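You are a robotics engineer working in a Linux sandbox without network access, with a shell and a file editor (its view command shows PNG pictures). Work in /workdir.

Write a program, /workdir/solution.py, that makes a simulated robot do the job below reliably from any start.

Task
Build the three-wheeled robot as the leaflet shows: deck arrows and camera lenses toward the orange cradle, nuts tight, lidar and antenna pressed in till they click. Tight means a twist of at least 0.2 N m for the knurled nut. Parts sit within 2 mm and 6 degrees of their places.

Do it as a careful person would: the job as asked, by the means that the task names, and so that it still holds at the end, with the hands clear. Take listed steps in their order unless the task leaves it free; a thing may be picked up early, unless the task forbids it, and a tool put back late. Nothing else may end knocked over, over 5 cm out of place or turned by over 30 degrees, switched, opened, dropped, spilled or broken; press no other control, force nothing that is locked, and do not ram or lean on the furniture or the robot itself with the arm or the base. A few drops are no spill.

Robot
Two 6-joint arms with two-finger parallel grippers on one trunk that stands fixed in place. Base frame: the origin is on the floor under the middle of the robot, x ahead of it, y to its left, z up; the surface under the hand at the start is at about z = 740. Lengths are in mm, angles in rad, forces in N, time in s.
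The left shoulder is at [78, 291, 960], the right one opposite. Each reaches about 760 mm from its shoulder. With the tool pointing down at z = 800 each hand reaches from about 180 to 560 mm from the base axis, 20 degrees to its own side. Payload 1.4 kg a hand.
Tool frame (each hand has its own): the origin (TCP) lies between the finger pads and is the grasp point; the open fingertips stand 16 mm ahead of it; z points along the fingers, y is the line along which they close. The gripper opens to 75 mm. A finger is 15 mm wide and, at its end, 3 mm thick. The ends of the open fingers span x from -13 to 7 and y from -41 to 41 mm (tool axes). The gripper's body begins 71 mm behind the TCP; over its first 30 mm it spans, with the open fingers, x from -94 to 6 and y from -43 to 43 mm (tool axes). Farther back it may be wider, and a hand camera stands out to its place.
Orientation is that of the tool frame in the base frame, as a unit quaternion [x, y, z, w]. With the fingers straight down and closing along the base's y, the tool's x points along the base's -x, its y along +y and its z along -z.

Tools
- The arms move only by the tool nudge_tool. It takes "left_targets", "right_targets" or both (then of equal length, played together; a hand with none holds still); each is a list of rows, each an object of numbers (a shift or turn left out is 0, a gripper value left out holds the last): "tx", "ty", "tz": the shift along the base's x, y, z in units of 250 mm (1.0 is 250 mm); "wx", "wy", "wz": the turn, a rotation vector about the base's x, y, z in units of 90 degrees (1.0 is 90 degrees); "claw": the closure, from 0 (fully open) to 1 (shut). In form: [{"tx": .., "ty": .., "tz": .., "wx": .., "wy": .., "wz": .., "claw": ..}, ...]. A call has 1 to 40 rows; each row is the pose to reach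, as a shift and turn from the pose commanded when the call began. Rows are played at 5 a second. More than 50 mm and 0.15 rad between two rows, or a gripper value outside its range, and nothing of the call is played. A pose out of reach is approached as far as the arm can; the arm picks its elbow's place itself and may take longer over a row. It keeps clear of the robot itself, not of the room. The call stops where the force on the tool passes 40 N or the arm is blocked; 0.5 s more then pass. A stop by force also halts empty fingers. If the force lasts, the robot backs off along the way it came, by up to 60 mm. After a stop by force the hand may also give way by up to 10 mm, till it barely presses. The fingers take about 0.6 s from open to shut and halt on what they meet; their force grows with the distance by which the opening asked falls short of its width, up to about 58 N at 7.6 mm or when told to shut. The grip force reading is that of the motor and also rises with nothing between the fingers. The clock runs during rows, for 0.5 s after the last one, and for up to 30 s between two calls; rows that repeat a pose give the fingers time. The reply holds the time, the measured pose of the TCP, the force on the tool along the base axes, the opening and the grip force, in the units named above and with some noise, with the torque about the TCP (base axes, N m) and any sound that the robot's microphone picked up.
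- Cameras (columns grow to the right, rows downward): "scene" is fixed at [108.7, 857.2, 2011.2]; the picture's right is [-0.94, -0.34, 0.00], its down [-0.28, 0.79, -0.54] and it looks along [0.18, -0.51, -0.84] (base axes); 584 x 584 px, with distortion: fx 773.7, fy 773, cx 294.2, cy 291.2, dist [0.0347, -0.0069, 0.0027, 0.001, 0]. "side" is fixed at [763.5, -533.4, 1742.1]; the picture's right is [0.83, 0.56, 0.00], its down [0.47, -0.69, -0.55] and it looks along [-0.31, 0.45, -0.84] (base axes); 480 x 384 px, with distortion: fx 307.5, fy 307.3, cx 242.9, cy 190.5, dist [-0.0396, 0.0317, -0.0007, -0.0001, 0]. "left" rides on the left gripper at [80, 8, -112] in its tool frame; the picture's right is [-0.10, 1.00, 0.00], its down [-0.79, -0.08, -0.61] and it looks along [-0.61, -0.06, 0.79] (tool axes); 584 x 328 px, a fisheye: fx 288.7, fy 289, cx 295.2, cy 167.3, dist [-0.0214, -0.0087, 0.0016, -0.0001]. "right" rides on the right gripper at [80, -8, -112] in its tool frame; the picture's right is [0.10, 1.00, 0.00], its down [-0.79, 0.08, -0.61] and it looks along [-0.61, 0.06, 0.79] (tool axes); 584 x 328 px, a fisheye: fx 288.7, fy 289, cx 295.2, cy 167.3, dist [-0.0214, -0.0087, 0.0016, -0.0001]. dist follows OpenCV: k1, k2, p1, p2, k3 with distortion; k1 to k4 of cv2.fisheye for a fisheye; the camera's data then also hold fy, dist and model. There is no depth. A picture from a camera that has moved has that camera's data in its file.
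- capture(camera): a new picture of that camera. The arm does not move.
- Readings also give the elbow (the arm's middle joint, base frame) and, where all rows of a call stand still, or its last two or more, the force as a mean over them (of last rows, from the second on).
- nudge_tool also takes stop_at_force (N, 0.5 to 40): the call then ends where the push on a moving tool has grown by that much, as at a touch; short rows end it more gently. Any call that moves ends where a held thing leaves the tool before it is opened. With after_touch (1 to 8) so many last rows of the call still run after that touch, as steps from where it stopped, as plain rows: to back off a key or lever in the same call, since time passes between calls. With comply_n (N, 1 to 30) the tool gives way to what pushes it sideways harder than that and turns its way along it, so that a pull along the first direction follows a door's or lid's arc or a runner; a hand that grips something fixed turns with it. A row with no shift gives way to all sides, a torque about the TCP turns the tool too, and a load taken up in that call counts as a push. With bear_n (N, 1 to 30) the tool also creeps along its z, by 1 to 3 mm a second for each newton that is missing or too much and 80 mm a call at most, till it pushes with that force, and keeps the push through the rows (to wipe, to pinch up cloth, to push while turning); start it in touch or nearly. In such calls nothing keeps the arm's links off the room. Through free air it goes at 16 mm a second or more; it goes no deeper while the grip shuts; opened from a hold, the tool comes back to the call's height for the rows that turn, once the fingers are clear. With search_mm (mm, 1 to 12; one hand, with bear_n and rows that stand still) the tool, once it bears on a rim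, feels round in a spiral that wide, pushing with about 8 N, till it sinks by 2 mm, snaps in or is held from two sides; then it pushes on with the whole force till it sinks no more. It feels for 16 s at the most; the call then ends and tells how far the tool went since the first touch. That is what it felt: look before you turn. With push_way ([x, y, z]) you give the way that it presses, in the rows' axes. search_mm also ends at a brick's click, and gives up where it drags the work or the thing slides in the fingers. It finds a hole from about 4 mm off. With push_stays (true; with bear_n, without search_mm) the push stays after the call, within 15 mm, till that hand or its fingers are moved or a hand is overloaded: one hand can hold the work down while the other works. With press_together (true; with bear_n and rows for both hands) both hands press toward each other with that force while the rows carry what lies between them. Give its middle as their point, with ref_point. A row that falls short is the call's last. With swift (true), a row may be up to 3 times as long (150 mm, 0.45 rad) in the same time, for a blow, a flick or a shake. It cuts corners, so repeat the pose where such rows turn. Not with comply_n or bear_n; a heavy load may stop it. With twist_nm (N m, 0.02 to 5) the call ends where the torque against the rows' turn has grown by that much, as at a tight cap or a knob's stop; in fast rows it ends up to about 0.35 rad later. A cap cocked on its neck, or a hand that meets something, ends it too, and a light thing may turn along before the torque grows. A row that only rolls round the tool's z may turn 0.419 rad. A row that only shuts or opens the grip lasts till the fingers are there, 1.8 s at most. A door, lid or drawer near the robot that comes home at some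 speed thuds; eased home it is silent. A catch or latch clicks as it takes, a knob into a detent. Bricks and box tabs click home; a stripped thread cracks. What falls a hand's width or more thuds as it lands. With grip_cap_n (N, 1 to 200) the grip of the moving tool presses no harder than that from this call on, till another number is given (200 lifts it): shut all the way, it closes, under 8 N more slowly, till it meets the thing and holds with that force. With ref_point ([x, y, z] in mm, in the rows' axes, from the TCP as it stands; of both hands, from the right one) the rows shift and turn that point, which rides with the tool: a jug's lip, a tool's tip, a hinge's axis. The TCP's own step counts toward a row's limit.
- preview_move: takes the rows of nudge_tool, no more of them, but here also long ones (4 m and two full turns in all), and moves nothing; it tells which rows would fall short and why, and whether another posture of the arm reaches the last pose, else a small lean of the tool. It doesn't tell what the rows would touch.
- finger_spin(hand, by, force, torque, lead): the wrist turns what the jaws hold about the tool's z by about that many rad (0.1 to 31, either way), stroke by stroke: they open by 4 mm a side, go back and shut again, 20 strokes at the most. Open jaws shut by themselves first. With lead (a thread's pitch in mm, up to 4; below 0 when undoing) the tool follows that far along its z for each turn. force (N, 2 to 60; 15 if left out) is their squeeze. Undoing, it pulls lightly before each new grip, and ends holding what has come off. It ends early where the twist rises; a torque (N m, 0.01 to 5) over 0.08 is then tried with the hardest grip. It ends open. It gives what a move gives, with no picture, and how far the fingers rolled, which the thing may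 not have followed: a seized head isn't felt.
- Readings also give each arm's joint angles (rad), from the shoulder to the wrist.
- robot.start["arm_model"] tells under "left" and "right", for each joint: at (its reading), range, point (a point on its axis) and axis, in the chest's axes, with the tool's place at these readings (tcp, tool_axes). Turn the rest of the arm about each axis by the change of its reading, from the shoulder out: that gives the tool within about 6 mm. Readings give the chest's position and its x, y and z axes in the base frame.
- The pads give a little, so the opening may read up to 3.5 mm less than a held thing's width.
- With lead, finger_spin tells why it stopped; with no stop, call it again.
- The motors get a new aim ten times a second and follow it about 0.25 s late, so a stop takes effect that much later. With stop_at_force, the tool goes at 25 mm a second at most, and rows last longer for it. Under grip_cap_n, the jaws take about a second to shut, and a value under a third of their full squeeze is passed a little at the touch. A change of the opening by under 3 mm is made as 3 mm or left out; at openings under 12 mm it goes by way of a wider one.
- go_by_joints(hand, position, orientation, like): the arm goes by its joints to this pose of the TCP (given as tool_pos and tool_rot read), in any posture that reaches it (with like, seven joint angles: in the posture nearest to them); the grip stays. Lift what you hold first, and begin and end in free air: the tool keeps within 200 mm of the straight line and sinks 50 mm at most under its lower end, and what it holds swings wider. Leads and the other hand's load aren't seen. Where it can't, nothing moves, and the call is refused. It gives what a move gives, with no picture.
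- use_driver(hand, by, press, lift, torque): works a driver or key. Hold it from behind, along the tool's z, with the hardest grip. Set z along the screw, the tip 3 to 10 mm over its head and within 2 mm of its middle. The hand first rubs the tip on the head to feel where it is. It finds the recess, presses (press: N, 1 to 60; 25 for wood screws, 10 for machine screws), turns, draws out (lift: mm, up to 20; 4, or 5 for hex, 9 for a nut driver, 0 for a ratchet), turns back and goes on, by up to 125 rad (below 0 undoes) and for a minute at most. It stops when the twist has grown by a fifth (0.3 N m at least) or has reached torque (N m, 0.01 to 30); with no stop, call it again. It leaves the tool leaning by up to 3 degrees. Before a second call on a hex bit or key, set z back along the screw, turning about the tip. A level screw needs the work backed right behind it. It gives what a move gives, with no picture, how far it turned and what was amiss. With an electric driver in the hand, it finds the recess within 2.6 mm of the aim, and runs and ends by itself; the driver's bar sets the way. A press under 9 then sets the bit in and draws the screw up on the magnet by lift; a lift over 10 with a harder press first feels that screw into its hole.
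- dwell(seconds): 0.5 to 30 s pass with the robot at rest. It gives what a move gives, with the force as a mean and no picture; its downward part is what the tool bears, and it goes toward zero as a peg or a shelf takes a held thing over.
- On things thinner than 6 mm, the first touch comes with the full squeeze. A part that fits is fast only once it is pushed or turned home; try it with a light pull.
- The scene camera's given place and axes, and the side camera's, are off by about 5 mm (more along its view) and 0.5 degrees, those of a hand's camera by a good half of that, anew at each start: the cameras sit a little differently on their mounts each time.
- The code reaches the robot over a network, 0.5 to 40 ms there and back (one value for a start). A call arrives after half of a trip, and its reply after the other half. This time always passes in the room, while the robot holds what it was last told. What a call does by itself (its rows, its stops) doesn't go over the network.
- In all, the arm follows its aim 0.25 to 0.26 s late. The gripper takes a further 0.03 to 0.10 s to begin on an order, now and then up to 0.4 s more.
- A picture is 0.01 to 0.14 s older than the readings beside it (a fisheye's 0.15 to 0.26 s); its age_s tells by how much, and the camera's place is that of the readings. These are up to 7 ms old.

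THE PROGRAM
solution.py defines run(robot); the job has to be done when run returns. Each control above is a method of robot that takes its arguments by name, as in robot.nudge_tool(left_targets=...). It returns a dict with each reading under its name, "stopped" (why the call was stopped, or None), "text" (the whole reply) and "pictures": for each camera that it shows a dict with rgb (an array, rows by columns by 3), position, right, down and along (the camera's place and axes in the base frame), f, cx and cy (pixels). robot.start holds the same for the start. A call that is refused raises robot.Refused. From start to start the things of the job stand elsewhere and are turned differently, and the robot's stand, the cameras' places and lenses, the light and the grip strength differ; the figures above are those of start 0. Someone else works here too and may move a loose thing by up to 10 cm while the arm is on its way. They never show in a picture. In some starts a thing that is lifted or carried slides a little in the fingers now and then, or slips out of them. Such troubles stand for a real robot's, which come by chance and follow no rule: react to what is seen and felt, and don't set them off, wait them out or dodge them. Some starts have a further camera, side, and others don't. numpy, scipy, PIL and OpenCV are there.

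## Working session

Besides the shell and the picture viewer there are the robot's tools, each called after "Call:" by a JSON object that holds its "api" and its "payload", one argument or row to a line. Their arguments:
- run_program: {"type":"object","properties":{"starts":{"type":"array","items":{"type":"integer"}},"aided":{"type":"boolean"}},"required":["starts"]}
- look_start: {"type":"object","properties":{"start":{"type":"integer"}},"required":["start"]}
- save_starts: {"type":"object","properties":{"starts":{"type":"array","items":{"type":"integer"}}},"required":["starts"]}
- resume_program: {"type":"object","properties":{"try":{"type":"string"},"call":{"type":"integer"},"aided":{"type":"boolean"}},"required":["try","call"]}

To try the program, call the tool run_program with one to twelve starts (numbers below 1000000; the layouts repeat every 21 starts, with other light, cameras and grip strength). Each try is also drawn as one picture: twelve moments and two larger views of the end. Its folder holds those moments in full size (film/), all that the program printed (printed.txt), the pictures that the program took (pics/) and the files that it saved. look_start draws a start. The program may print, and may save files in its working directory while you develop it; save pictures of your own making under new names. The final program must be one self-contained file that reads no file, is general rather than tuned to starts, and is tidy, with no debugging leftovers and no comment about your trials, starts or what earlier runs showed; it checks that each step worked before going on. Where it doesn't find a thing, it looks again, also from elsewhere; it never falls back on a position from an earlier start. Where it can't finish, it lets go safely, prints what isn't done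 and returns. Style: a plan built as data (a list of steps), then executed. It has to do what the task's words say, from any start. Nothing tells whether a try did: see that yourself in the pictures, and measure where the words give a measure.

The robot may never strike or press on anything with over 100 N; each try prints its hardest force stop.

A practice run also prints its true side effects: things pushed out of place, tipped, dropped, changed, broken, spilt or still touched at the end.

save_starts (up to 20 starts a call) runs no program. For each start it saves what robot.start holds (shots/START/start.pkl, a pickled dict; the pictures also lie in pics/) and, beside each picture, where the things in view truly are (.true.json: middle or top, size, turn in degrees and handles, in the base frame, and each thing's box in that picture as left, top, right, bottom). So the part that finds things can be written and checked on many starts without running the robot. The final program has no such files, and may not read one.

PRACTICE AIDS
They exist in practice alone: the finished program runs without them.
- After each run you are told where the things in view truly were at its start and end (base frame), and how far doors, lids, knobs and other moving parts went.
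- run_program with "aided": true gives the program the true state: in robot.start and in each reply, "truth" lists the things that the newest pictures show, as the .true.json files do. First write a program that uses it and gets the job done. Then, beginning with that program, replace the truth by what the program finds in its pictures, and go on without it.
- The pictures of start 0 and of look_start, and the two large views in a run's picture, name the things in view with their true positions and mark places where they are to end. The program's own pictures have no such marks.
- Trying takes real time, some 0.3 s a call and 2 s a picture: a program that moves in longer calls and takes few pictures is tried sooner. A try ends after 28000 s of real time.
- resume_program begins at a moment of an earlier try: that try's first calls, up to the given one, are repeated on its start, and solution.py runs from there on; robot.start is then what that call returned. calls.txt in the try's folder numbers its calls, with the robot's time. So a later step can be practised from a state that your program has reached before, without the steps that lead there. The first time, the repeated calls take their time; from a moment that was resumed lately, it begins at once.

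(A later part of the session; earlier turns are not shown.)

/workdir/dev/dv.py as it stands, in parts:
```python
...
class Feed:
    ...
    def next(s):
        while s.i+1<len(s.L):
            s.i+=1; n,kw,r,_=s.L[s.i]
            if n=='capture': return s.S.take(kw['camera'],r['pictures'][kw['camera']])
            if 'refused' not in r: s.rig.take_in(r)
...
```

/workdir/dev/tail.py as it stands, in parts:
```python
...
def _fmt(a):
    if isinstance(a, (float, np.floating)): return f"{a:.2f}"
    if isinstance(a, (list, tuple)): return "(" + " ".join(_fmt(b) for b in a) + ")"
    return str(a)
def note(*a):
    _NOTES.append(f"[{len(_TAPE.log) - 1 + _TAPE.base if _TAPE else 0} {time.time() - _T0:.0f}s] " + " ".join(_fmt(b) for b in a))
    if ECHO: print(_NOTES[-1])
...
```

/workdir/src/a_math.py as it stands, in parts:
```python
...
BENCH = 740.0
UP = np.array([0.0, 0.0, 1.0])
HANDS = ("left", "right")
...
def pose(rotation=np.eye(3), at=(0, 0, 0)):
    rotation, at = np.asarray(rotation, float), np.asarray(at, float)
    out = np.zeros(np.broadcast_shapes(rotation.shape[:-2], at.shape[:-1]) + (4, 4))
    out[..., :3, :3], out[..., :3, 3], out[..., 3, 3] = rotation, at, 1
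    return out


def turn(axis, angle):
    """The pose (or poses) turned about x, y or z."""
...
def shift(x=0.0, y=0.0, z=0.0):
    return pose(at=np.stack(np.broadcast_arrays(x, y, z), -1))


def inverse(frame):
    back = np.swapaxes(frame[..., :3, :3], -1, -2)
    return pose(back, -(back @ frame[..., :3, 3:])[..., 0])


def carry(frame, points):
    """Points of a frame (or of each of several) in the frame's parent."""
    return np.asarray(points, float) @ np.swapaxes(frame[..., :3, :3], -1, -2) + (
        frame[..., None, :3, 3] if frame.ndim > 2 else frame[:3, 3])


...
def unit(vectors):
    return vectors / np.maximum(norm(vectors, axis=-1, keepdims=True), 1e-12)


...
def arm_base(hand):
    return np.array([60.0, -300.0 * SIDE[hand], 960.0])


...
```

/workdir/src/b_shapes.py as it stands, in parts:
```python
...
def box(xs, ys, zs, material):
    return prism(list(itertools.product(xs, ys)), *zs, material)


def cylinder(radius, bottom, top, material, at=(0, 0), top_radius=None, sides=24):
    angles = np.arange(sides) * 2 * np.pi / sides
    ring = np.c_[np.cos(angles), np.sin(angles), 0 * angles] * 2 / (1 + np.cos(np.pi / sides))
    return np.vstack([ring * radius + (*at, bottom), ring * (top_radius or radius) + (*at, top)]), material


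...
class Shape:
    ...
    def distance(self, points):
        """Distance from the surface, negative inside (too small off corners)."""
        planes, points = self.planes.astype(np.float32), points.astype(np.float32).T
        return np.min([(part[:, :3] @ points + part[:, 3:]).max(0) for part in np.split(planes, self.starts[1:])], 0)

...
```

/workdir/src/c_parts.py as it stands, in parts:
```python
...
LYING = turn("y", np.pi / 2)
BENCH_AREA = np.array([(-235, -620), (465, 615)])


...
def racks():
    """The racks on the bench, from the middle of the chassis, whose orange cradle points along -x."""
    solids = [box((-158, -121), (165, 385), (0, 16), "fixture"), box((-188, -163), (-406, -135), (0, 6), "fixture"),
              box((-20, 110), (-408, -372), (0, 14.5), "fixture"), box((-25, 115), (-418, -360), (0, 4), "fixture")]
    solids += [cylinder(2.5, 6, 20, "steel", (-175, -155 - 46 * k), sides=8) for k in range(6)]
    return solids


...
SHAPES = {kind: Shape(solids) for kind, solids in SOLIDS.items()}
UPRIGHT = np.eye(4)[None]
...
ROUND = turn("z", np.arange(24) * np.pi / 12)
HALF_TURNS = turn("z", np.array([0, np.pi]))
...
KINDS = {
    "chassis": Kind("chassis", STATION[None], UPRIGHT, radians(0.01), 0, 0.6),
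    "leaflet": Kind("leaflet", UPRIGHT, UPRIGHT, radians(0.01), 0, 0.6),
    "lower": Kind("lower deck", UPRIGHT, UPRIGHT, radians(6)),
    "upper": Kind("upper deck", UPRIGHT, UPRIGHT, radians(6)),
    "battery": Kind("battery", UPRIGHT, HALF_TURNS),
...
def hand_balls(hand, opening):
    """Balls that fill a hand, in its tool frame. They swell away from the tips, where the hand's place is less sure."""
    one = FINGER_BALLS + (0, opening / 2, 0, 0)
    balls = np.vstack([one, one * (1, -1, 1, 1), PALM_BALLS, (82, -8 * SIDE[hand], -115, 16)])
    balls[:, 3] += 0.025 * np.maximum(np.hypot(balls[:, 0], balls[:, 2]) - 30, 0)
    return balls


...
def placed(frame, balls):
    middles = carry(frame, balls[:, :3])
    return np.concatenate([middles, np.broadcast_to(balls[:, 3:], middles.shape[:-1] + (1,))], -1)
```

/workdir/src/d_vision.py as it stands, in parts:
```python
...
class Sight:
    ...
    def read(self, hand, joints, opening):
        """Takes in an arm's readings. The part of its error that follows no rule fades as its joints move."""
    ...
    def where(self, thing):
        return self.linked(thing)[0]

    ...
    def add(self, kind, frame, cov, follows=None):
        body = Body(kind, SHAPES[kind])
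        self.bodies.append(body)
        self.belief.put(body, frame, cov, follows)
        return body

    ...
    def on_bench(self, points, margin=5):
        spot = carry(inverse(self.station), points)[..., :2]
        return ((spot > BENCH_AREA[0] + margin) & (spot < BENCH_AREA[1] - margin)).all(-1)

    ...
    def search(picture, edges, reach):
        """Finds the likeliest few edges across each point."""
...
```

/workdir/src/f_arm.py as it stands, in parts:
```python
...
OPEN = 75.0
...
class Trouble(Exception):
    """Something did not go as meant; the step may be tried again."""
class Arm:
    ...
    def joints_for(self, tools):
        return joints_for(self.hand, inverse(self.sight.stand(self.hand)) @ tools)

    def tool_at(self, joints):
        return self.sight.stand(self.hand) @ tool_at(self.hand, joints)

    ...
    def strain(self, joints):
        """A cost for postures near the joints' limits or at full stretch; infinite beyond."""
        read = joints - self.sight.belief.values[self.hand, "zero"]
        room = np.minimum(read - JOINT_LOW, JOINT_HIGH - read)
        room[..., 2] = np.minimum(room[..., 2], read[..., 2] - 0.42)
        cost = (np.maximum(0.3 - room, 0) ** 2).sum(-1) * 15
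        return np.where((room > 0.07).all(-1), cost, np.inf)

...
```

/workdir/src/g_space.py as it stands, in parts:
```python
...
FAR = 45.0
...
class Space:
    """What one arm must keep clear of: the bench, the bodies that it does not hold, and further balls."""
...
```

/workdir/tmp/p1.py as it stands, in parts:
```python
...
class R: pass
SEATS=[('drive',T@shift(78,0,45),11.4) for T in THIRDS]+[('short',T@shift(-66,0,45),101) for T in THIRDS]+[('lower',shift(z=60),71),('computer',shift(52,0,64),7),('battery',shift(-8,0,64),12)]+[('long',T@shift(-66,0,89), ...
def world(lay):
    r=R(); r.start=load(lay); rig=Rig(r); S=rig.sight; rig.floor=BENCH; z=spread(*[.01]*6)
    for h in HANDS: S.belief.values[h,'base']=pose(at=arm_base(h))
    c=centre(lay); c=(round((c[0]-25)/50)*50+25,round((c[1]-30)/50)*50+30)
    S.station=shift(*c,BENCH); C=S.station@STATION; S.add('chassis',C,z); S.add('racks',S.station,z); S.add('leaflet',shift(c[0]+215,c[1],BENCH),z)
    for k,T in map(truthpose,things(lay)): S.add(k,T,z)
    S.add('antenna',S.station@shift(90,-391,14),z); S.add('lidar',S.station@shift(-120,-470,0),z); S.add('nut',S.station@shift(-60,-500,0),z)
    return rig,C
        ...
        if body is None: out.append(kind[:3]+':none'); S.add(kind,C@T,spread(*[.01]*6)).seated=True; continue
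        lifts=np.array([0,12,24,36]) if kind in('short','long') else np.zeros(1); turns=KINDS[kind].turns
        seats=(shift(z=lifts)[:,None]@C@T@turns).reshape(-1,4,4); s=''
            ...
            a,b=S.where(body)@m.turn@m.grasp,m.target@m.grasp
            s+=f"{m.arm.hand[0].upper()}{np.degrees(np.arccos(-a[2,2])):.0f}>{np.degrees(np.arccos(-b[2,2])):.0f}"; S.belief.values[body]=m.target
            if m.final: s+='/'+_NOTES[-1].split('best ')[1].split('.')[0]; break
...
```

View /workdir/tmp/a.png

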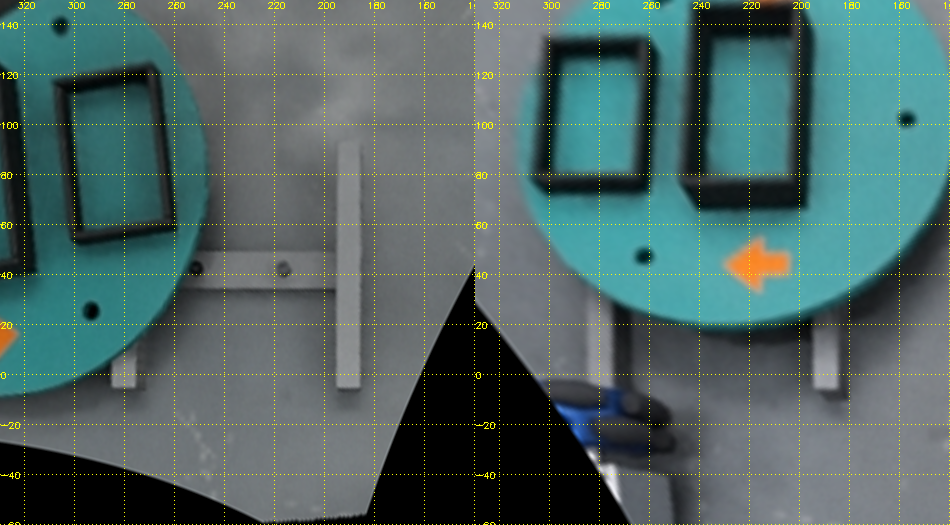

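```bash
cd /workdir && python - <<'EOF'
s=open('src/c_parts.py').read()
s=s.replace('''    solids += [cylinder(2.5, 6, 20''','''    solids += [box((-5, 95), (y - 5, y + 5), (0, 12), "fixture") for y in (-280, -190, 190, 280)]
    solids += [cylinder(2.5, 6, 20''')
s=s.replace("BENCH_AREA = np.array([(-235, -620), (465, 615)])","BENCH_AREA = np.array([(-235, -620), (465, 615)])\nDECK_RACKS = np.array([(45, 235, 12), (45, -235, 12)])")
open('src/c_parts.py','w').write(s)
EOF
cat > src/i_grasps.py <<'EOF'
# ---------------------------------------------------------------- grasps and moves

HOVER, DETOUR = 45.0, 2.5
ACROSS = turn("z", np.pi / 2)
PAD = np.array([(4.9, 13.3), (-3.6, 13.3), (-22, -8), (4.9, -8)])
LOW_BALLS = np.array([(82, 0, -115, 18), (5, 0, 14.5, 1.5), (-3, 0, 14.5, 1.5), (-85, 0, -66, 14), (-44, 0, -165, 35)])

# Pairs of faces that the pads can take: the frame between them, whose y is the line of closing, then their
# distance and their half sizes along x and z. A cylinder is touched along a line, so one half size is 0.
HANDLES = {
    "drive": [(np.eye(4), 35.1, 13.5, 14.4),
              *((shift(-30) @ turn("x", radians(roll)), 23.8, 13, 0) for roll in range(-40, 41, 10))],
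    "short": [(np.eye(4), 14, 0, 15)],
    "long": [(np.eye(4), 14, 0, 25)],
    "lower": [(shift(-8.1, 0, 10) @ ACROSS, 42.4, 39, 6), (shift(52.1, 0, 7.5) @ ACROSS, 40.4, 31, 3.5),
              (shift(52.1, 0, 7.5), 62.4, 20, 3.5), *((shift(-8.1, y, 10), 2.3, 12, 6) for y in (-38.1, 38.1))],
    "upper": [*((shift(z=10.5) @ way, 37, 0, 6.5) for way in ROUND[:12]), (shift(57.9, 0, 7.5) @ ACROSS, 30.3, 36, 3.5)],
    "nut": [(shift(z=11.65), 26.2, 0, 5.3)],
    "battery": [(shift(z=15) @ ACROSS, 35.3, 35.5, 15), (shift(z=15), 71, 17.6, 15)],
    "computer": [(shift(z=8.35) @ ACROSS, 33, 27.6, 8.35), (shift(z=8.35), 55.2, 16.5, 8.35)],
    "stereo": [(shift(z=14) @ ACROSS, 22.6, 14, 14), (shift(z=14), 64.6, 11.3, 14)],
    "lidar": [(shift(z=32.8), 46.2, 0, 10.5)],
    "antenna": [(shift(z=12.2), 12.7, 0, 12.2), (shift(z=50), 8.3, 0, 20)],
}


class Grasps:
    """The tool poses, in a part's frame, at which the pads hold it firmly and nothing else of the hand touches it."""

    def __init__(self, kind):
        shape, found, pad = SHAPES[kind], [], ConvexHull(PAD).equations
        leans = turn("y", np.pi + radians(np.arange(-135, 136, 7.5)))
        for frame, width, half_x, half_z in HANDLES[kind]:
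            face = np.array([(x, 0, z) for x in np.arange(-half_x, half_x + 0.1, 1.5) for z in np.arange(-half_z, half_z + 0.1, 0.5)])
            heights = np.linspace(-half_z, half_z, 2 * int(half_z / 6) + 3) if half_z else [0]
            anchors = [(0, 0, z) for z in heights] + [(x, 0, half_z / 2) for x in (5 - half_x, half_x - 5) if half_x > 15]
            depths = shift(z=[-4.5, -8, -11.5] if half_x * half_z == 0 else [-7.5, -11])[:, None, None, None]
            tools = (pose(at=anchors)[:, None, None] @ leans[:, None] @ HALF_TURNS @ depths).reshape(-1, 4, 4)
            points = carry(inverse(tools), face)[..., ::2]
            touch = (points @ pad[:, :2].T + pad[:, 2] < 0).all(-1)[..., None]
            count = touch.sum(1) + 1e-6
            middle = (points * touch).sum(1) / count
            extent = np.sqrt(((points - middle[:, None]) ** 2 * touch).sum((1, 2)) / count[:, 0])
            tools = frame @ tools
            balls = placed(tools, hand_balls("left", width + 5))
            gap = (shape.distance(balls[..., :3].reshape(-1, 3)).reshape(len(tools), -1) - balls[..., 3]).min(1)
            lever = norm(tools[:, :3, 3] + 7 * tools[:, :3, 2] - shape.middle, axis=1)
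            cost = ((3.5 / np.maximum(extent, 0.1)) ** 2 + (lever / 40) ** 2 + (max(width - 55, 0) / 9) ** 2
                    + 2 * (width < 6) + 2 * abs(frame[2, 1]) + 0.7 * (half_z == 0))
            found += [(tools[k], width, cost[k]) for k in np.flatnonzero((extent > 1.9) & (gap > 0.5))]
        tools, widths, costs = (np.array(column) for column in zip(*found))
        signs = ((KINDS[kind].turns[:, None] @ tools) * np.sqrt(np.arange(2, 18)).reshape(4, 4)).sum((2, 3)).min(0)
        unlike = np.unique(signs.round(5), return_index=True)[1]
        self.tools, self.widths, self.costs = tools[unlike], widths[unlike], costs[unlike]


def backed(tools, distance):
    """The tool poses drawn back as nearly straight up as the open fingers can without sweeping sideways."""
    closing = tools[..., :3, 1]
    return pose(at=distance * unit(UP - closing * closing[..., 2:])) @ tools


@dataclass
class Move:
    """One pick and one put of a part. The turn is one that doesn't matter to the part, chosen to suit the grasp."""
    arm: Arm
    grasp: np.ndarray
    width: float
    turn: np.ndarray
    target: np.ndarray
    final: bool


class Planner:
    """Chooses hand and grasp for taking a part to its seat, or to a spot on the bench from which that is easier."""

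    def __init__(self, rig):
        self.rig, self.sight, self.grasps = rig, rig.sight, {kind: Grasps(kind) for kind in HANDLES}

    def costs(self, body, frames, chosen, rise=HOVER, careful=True):
        """For each arm, part frame and chosen grasp, how awkward it is to come down on the part from that far above."""
        tools, widths = frames[:, None] @ self.grasps[body.kind].tools[chosen], self.grasps[body.kind].widths[chosen]
        low = (tools[..., 2, :] @ np.c_[LOW_BALLS[:, :3], np.ones(len(LOW_BALLS))].T - LOW_BALLS[:, 3]).min(-1)
        index = np.nonzero((low > BENCH) & (tools[..., 2, 2] < 0.05) & (abs(tools[..., 2, 1]) < 0.7))
        costs = np.full((2, *tools.shape[:2]), np.inf)
        for arm, cost in zip(self.rig.arms.values(), costs):
            ends = arm.joints_for(shift(z=[0, rise])[:, None] @ tools[index])
            cost[index] = arm.strain(ends).mean(0) + 0.8 * (1 + tools[index][:, 2, 2]) + 2 * tools[index][:, 2, 1] ** 2
            if careful:
                space, gaps = Space(arm, skip=[body]), np.where(np.isfinite(cost), FAR, 0)
                for height, width in itertools.product(rise * np.linspace(0, 1, 3 + int(rise / 40)) ** 1.5, set(widths)):
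                    open_ = np.argwhere((gaps > 0.7) & (widths == width))
                    for first in range(0, len(open_), 1000):
                        chunk = tuple(open_[first:first + 1000].T)
                        balls = arm.balls(arm.joints_for(backed(tools[chunk], height)), min(width + 7, OPEN), loaded=False)
                        gaps[chunk] = np.minimum(gaps[chunk], np.nan_to_num(space.gaps(balls).min(1)))
                cost += np.where(gaps > 0.7, np.maximum(6 - gaps, 0) ** 2 / 14, np.inf)
        return costs

    def spots(self, body):
        """Part frames at free places, indexed by place and heading, then by turns that don't matter; and their costs."""
        sight, shape, known = self.sight, body.shape, KINDS[body.kind]
        places = np.c_[sight.random.uniform((215, -600), (620, 600), (600, 2)), np.full(600, BENCH)]
        if body.kind in ("lower", "upper"):
            places[:80] = carry(sight.station, DECK_RACKS.repeat(40, 0) + sight.random.uniform(-1, 1, (80, 3)) * (28, 24, 0))
        reach = norm((shape.edge_points - shape.middle)[:, :2], axis=1).max()
        disc = np.mgrid[-96:97:12, -96:97:12, 9:10].reshape(3, -1).T
        disc = np.vstack([disc[norm(disc[:, :2], axis=1) < reach], *carry(ROUND, [(reach, 0, 9), (reach, 0, 60)])])
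        balls = placed(pose(at=places), np.c_[disc, np.zeros(len(disc))])
        room = Space(self.rig.arms["left"], skip=[body]).gaps(balls, floor=1).min(1)
        room[:80] *= 2 if body.kind in ("lower", "upper") else 1
        room[~sight.on_bench(places, reach + 25)] = 0
        far = np.min([norm((places - arm_base(hand))[:, :2], axis=1) for hand in HANDS], 0)
        chosen = []
        for k in np.argsort(abs(far - 380) / 12 - np.minimum(room, 25)):
            if room[k] > 8.5 and len(chosen) < 14 and (norm(places[chosen] - places[k], axis=1) > 45 + 4 * len(chosen)).all():
                chosen.append(k)
        stance = known.stances[0] @ shift(*-shape.middle)
        stance = shift(z=-carry(stance, shape.corners)[:, 2].min()) @ stance
        headings = UPRIGHT if len(known.turns) >= len(ROUND) else ROUND[:len(ROUND) // len(known.turns)]
        frames = pose(at=places[chosen])[:, None, None] @ headings[:, None] @ stance @ known.turns
        return frames.reshape(-1, len(known.turns), 4, 4), np.repeat(np.maximum(25 - room[chosen], 0) / 15, len(headings))

    def plan(self, body, seats, seat_costs, rise):
        """The first move of the cheapest way to any of these seat frames; None if the part cannot be taken where it is."""
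        grasps, turns = self.grasps[body.kind], KINDS[body.kind].turns
        picks = self.costs(body, self.sight.where(body) @ turns, slice(None))
        puts = self.costs(body, seats, slice(None), rise) + seat_costs[:, None]
        ranks = [(costs.min((0, 1)) + grasps.costs) for costs in (picks, puts)]
        if not np.isfinite(ranks[0]).any():
            return None
        chosen = np.unique([np.argsort(rank)[:150] for rank in (*ranks, (picks.min(1) + puts.min(1)).min(0) + grasps.costs)])
        picks, puts, effort = picks[..., chosen], puts[..., chosen], grasps.costs[chosen]
        taken, seated = picks.min(1) + effort, puts.min(1)
        onward = seated
        if (taken + seated).min() >= ranks[0].min() + ranks[1].min() + DETOUR:
            spots, spot_costs = self.spots(body)
            rests = self.costs(body, spots.reshape(-1, 4, 4), chosen, careful=False).reshape(2, *spots.shape[:2], len(chosen))
            checked = set()
            while len(spots):
                onward, rest = seated, rests.min(2)
                for _ in range(2):
                    values = (rest + (onward + effort)[:, None]).min((0, 2)) + spot_costs + DETOUR
                    detours = rest + values[:, None]
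                    onward = np.minimum(seated, detours.min(1))
                side, grasp = np.unravel_index((taken + onward).argmin(), taken.shape)
                spot = detours[side, :, grasp].argmin()
                if spot in checked or seated[side, grasp] <= onward[side, grasp]:
                    break
                checked.add(spot)
                rests[:, spot] = self.costs(body, spots[spot], chosen)
        total = taken + onward
        note("plan", body.kind, "direct", (taken + seated).min(), "best", total.min(), "pick", ranks[0].min(), "seat", ranks[1].min())  #dbg
        if not np.isfinite(total).any():
            raise Trouble(f"no grasp takes the {KINDS[body.kind].name} to its place")
        side, grasp = np.unravel_index(total.argmin(), total.shape)
        final = seated[side, grasp] <= onward[side, grasp]
        target = seats[puts[side, :, grasp].argmin()] if final else spots[spot, rests[side, spot, :, grasp].argmin()]
        return Move(self.rig.arms[HANDS[side]], grasps.tools[chosen[grasp]], grasps.widths[chosen[grasp]],
                    turns[picks[side, :, grasp].argmin()], target, final)
EOF
python - <<'EOF'
s=open('/workdir/tmp/p1.py').read()
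s=s.replace("S.add('lidar',S.station@shift(-120,-470,0),z); S.add('nut',S.station@shift(-60,-500,0),z)","S.add('lidar',shift(400,-680,BENCH),z); S.add('nut',shift(300,-680,BENCH),z)")
s=s.replace('''s+=f"{m.arm.hand[0].upper()}{np''','''s+=f"{m.arm.hand[0].upper()}w{m.width:.0f}:{np''')
open('/workdir/tmp/p1.py','w').write(s)
EOF
cat > tmp/pf.py <<'EOF'
import sys,re
for l in sys.stdin:
    if l[0]=='{' or 's ' not in l: print(l,end=''); continue
    h,t=l.split('s ',1); w=[x for x in t.split() if 'NO' in x or x.count('>')>2 or re.search(r'/([3-9]|\d\d)',x) or re.search(r'w(2|24|71):',x)]
    print(h,' '.join(w))
EOF
export OMP_NUM_THREADS=1; (python tmp/p1.py 1 2 3 4 5 7 9 10 > tmp/o1.txt 2>&1 & python tmp/p1.py 12 13 15 17 18 20 > tmp/o2.txt 2>&1; wait); cat tmp/o1.txt tmp/o2.txt | python tmp/pf.py
```

```text
{'drive': 1657, 'short': 438, 'long': 726, 'lower': 387, 'upper': 902, 'nut': 221, 'battery': 1301, 'computer': 1036, 'stereo': 2072, 'lidar': 444, 'antenna': 1313} 3.4760489463806152
1 [525.  30.] 30 dri:NOWAY_0.21_seat_inf dri:NOWAY_0.27_seat_inf com:Lw55:52>52/3 nut:Lw26:38>38/3
2 [525. -20.] 31 dri:NOWAY_0.23_seat_inf dri:NOWAY_0.23_seat_inf nut:Rw26:38>38/3 nut:Rw26:52>52/3
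3 [475.  30.] 36 com:Lw55:52>52/3 bat:Lw71:52>52Lw35:15>15/0
4 [475. -70.] 33 dri:Lw35:4>4Lw35:34>34Rw35:11>0/0 com:Lw55:52>52/3 lon:Rw14:15>75/3
5 [525. -20.] 29 dri:NOWAY_0.24_seat_inf dri:NOWAY_0.23_seat_inf low:Lw40:23>23/3 bat:Lw71:52>52Rw35:30>30/1 nut:Rw26:52>52/3
7 [ 525. -120.] 27 dri:NOWAY_0.23_seat_0.63 com:Lw55:38>38/3
9 [575.  30.] 21 dri:NOWAY_0.30_seat_inf dri:NOWAY_0.23_seat_inf low:NOWAY_1.10_seat_inf com:NOPICK(757,462,y102) bat:Lw71:38>38/4 nut:NOPICK(736,122,y48)
10 [525.  80.] 25 dri:NOWAY_0.30_seat_inf com:Lw55:30>30/3 bat:NOPICK(778,411,y-43) lon:NOPICK(610,-255,y-25)
{'drive': 1657, 'short': 438, 'long': 726, 'lower': 387, 'upper': 902, 'nut': 221, 'battery': 1301, 'computer': 1036, 'stereo': 2072, 'lidar': 444, 'antenna': 1313} 3.5199055671691895
12 [375.  30.] 52 dri:Rw24:15>15Rw35:26>15/1 sho:Rw14:15>75/4 low:Lw2:7>7/3
13 [525.  80.] 28 dri:NOWAY_0.23_seat_inf low:Lw40:15>15/3 com:NOPICK(721,526,y-16) nut:Lw26:52>52/3 ste:NOPICK(780,-293,y-25)
15 [525.  80.] 30 dri:NOWAY_0.21_seat_inf
17 [425.  80.] 40 bat:Lw71:23>23/4 lon:Lw14:15>75/3
18 [475. -70.] 33 com:NOPICK(786,257,y59) nut:Rw26:38>38/3
20 [575.  30.] 23 dri:NOWAY_0.23_seat_inf dri:NOWAY_0.23_seat_inf low:NOWAY_2.83_seat_inf bat:Lw35:52>52Lw71:38>38/4 nut:Rw26:52>52/3 nut:Rw26:52>52/3
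```

```bash
cd /workdir && cat > tmp/p2.py <<'EOF'
__name__='x'; exec(open('/workdir/tmp/p1.py').read())
P=None
def why(lay,k,top=3):
    global P
    rig,C=world(lay); S=rig.sight; P=P or Planner(rig); P.rig,P.sight=rig,S
    for kind,T,e in SEATS[:k]:
        b=next(b for b in S.bodies if b.kind==kind and not b.seated); S.belief.values[b]=C@T; b.seated=True
    kind,T,entry=SEATS[k]; body=next(b for b in S.bodies if b.kind==kind and not b.seated); g=P.grasps[kind]
    frames=C@T@KINDS[kind].turns; c=P.costs(body,frames,slice(None),entry+12,careful=False); c0=P.costs(body,frames,slice(None),0,careful=False)
    print('lay',lay,kind,frames[0,:3,3],'kin ok',np.isfinite(c).sum((1,2)),'without rise',np.isfinite(c0).sum((1,2)))
    for a,arm in enumerate(rig.arms.values()):
        sp=Space(arm,skip=[body]); R=[]
        for f,i in np.argwhere(np.isfinite(c[a])):
            t=frames[f]@g.tools[i]; q=arm.joints_for(backed(t[None].repeat(3,0),np.array([0,.35,1])[:,None]*(entry+12)))
            B=arm.balls(q,min(75,g.widths[i]+7),False); G=sp.gaps(B); h,j=np.unravel_index(G.argmin(),G.shape)
            R.append((G.min(),g.widths[i],np.degrees(np.arccos(-t[2,2])),np.degrees(q[0]).round(0),h,carry(inverse(arm.tool_at(q[h])),B[h,j,:3]).round(0),carry(inverse(C),B[h,j,:3]).round(0),c[a,f,i]+g.costs[i]))
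        for r in sorted(R,key=lambda r:-r[0])[:top]: print('  ',arm.hand,*[_fmt(x) for x in r])
for a in sys.argv[1:]: why(*map(int,a.split(',')))
EOF
python tmp/p2.py 2,1 2,2 9,1 9,2 9,6
```

```text
lay 2 drive [564.   -87.55 785.  ] kin ok [184 213] without rise [195 216]
   left -4.88 23.80 53.16 [-34.  53.  86. -11.  15.  24.] 0 [-68. -32. -66.] [ 28.  49. 139.] 3.28
   left -4.88 23.80 53.16 [-29.  58.  75.   1.  30.  13.] 0 [-68.  32. -66.] [-57.  -0. 139.] 3.28
   left -5.18 23.80 38.62 [-31.  72.  40.  38.  25.  19.] 1 [-35.  32. -66.] [-57.   5. 124.] 2.32
   right -4.66 23.80 17.96 [ 36.  65.  51.  55.  16. -84.] 2 [-85. -16. -66.] [ 25. -48. 123.] 2.60
   right -4.74 23.80 17.96 [ 35.  66.  51.  55.  16. -84.] 2 [ -2.  32. -66.] [ 27.  48. 129.] 1.89
   right -4.75 23.80 17.96 [ 35.  66.  51.  55.  16. -84.] 2 [ -2.  32. -66.] [ 28.  47. 132.] 2.07
lay 2 drive [564.    47.55 785.  ] kin ok [169 207] without rise [178 209]
   left -4.96 23.80 12.48 [-32.  69.  39.  62.   7.  88.] 0 [-32. -29. -88.] [ 26. -49. 141.] 3.49
   left -5.03 23.80 10.00 [-34.  70.  37.  63.  -1.  86.] 0 [ -8. -29. -88.] [ 20. -58. 138.] 3.61
   left -5.09 23.80 24.52 [-33.  70.  36.  64. -23. -93.] 1 [-19.  32. -66.] [ 23. -54. 125.] 3.75
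   right -4.88 23.80 53.16 [ 25.  54.  82.  -1. -33. -16.] 0 [-68. -32. -66.] [-57.   0. 139.] 3.28
   right -4.88 23.80 53.16 [ 30.  49.  94. -14. -18. -27.] 0 [-68.  32. -66.] [ 28. -49. 139.] 3.28
   right -5.18 23.80 38.62 [ 27.  65.  54.  32. -26. -22.] 1 [-35. -32. -66.] [-57.  -5. 124.] 2.27
lay 9 drive [614.   -37.55 785.  ] kin ok [164 107] without rise [168 116]
   left -4.88 23.80 53.16 [-26.  57.  79.  -5.  21.  29.] 0 [-68. -32. -66.] [ 28.  49. 139.] 3.28
   left -6.98 23.80 53.16 [-26.  57.  78.  -5.  21.  29.] 0 [-68. -32. -66.] [ 27.  51. 137.] 2.64
   left -7.65 23.80 53.16 [-26.  58.  77.  -5.  21.  29.] 0 [-68. -32. -66.] [ 25.  53. 135.] 2.28
   right -7.95 23.80 52.57 [  20.   60.   72.   16.  -44. -101.] 0 [-68. -16. -66.] [ 26.  62. 134.] 5.29
   right -8.02 23.80 30.84 [26. 60. 64. 26.  5. 86.] 1 [ -2. -16. -66.] [ 27.  62. 108.] 3.72
   right -8.08 23.80 40.58 [25. 55. 81.  4.  4. 86.] 0 [ -2. -16. -66.] [31. 65. 91.] 4.41
lay 9 drive [614.    97.55 785.  ] kin ok [173 126] without rise [173 128]
   left -7.95 23.80 52.57 [-13.  57.  76.  20.  47. 109.] 0 [-68.  16. -66.] [ 26. -62. 134.] 5.61
   left -8.02 23.80 30.84 [-19.  55.  75.  20.  -2. -81.] 1 [ -2.  16. -66.] [ 27. -62. 108.] 3.72
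   left -8.08 23.80 40.58 [-19.  51.  90.  -1.  -0. -81.] 0 [ -2.  16. -66.] [ 31. -65.  91.] 4.41
   right -7.65 23.80 53.16 [ 28.  74.  44.  17. -31. -14.] 0 [-68. -32. -66.] [-59.  -5. 135.] 2.28
   right -8.33 23.80 68.92 [ 24.  69.  67. -17. -40.   3.] 0 [  82.   -8. -115.] [52. 86. 17.] 3.45
   right -8.33 23.80 68.92 [ 31.  62.  85. -34. -19. -29.] 1 [  82.   -8. -115.] [38. 94. 30.] 3.45
lay 9 lower [575.  30. 800.] kin ok [46 31] without rise [65 42]
   left -0.49 62.40 22.50 [-32.  56.  58.  47. -12. -30.] 0 [-43.  44. -42.] [ 33. -44. 136.] 4.40
   left -1.32 2.30 30.00 [-26.  58.  56.  39. -13. -23.] 0 [ -5.  17. -52.] [ 19. -55. 133.] 5.26
   left -2.25 42.40 67.50 [-10.  66.  55.  37.  66.  66.] 0 [-43. -32. -32.] [ 24. -57. 130.] 2.67
   right -2.25 42.40 67.50 [ 16.  67.  55.  25. -63. -53.] 0 [-43.  32. -32.] [ 24.  57. 130.] 2.67
   right -4.35 42.40 60.00 [ 17.  69.  46.  38. -56. -58.] 0 [-43.  34. -42.] [ 26.  58. 137.] 2.84
   right -6.03 42.40 67.50 [ 23.  73.  46.  19. -59. -43.] 0 [ -8.  29. -88.] [ 21.  54. 118.] 1.56
```

```bash
cd /workdir && python - <<'EOF'
s=open('src/i_grasps.py').read()
s=s.replace('''*((shift(-30) @ turn("x", radians(roll)), 23.8, 13, 0) for roll in range(-40, 41, 10))],''','''*((shift(29.2) @ turn("x", radians(roll)), 51.2, 9.5, 0) for roll in range(-36, 37, 9))],''')
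open('src/i_grasps.py','w').write(s)
s=open('/workdir/tmp/p1.py').read()
s=s.replace("else np.zeros(1)","else np.array([0,10,20]) if kind=='lower' else np.zeros(1)")
open('/workdir/tmp/p1.py','w').write(s)
EOF
sed -i 's/w(2|24|71)/w(2|51|71)/' tmp/pf.py
export OMP_NUM_THREADS=1; (python tmp/p1.py 1 2 4 7 9 10 > tmp/o1.txt 2>&1 & python tmp/p1.py 12 13 15 18 20 > tmp/o2.txt 2>&1; wait); cat tmp/o1.txt tmp/o2.txt | python tmp/pf.py
```

```text
{'drive': 2092, 'short': 438, 'long': 726, 'lower': 387, 'upper': 902, 'nut': 221, 'battery': 1301, 'computer': 1036, 'stereo': 2072, 'lidar': 444, 'antenna': 1313} 3.202194929122925
1 [525.  30.] 29 dri:Lw35:3>4Lw51:56>45/2 dri:Lw51:21>29/4 com:Lw55:52>52/3 nut:Lw26:38>38/3
2 [525. -20.] 29 dri:Lw35:7>4Lw51:56>45/3 dri:Lw51:35>35/4 nut:Rw26:38>38/3 nut:Rw26:52>52/3
4 [475. -70.] 34 dri:Lw35:4>4Lw51:56>45/2 dri:Rw51:41>30/2 com:Lw55:52>52/3 lon:Rw14:15>75/3
7 [ 525. -120.] 27 dri:NOWAY_0.23_seat_0.63 dri:Lw35:7>4Rw51:41>30/2 com:Lw55:38>38/3
9 [575.  30.] 21 dri:NOWAY_0.30_seat_2.48 dri:Lw51:31>39/6 low:Lw62:22>22/5 com:NOPICK(757,462,y102) bat:Lw71:38>38/4 nut:NOPICK(736,122,y48)
10 [525.  80.] 26 dri:Lw51:49>38/2 dri:Lw51:41>30/2 com:Lw55:30>30/3 bat:NOPICK(778,411,y-43) lon:NOPICK(610,-255,y-25)
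{'drive': 2092, 'short': 438, 'long': 726, 'lower': 387, 'upper': 902, 'nut': 221, 'battery': 1301, 'computer': 1036, 'stereo': 2072, 'lidar': 444, 'antenna': 1313} 3.363600730895996
12 [375.  30.] 50 dri:Lw51:21>18/4 sho:Rw14:15>75/4 low:Lw2:7>7/3
13 [525.  80.] 27 dri:Lw35:0>11Lw51:49>38/2 low:Lw40:15>15/3 com:NOPICK(721,526,y-16) nut:Lw26:52>52/3 ste:NOPICK(780,-293,y-25)
15 [525.  80.] 26 dri:Lw51:42>31/3 dri:Lw51:41>30/2
18 [475. -70.] 33 dri:Rw51:15>15/3 dri:Rw35:7>4Rw51:41>30/2 low:Lw62:22>22/5 com:NOPICK(786,257,y59) nut:Rw26:38>38/3
20 [575.  30.] 25 dri:Rw51:50>42Rw51:31>39/5 dri:Lw51:32>23/3 low:Lw62:22>22/5 bat:Lw35:52>52Lw71:38>38/4 nut:Rw26:52>52/3 nut:Rw26:52>52/3
```

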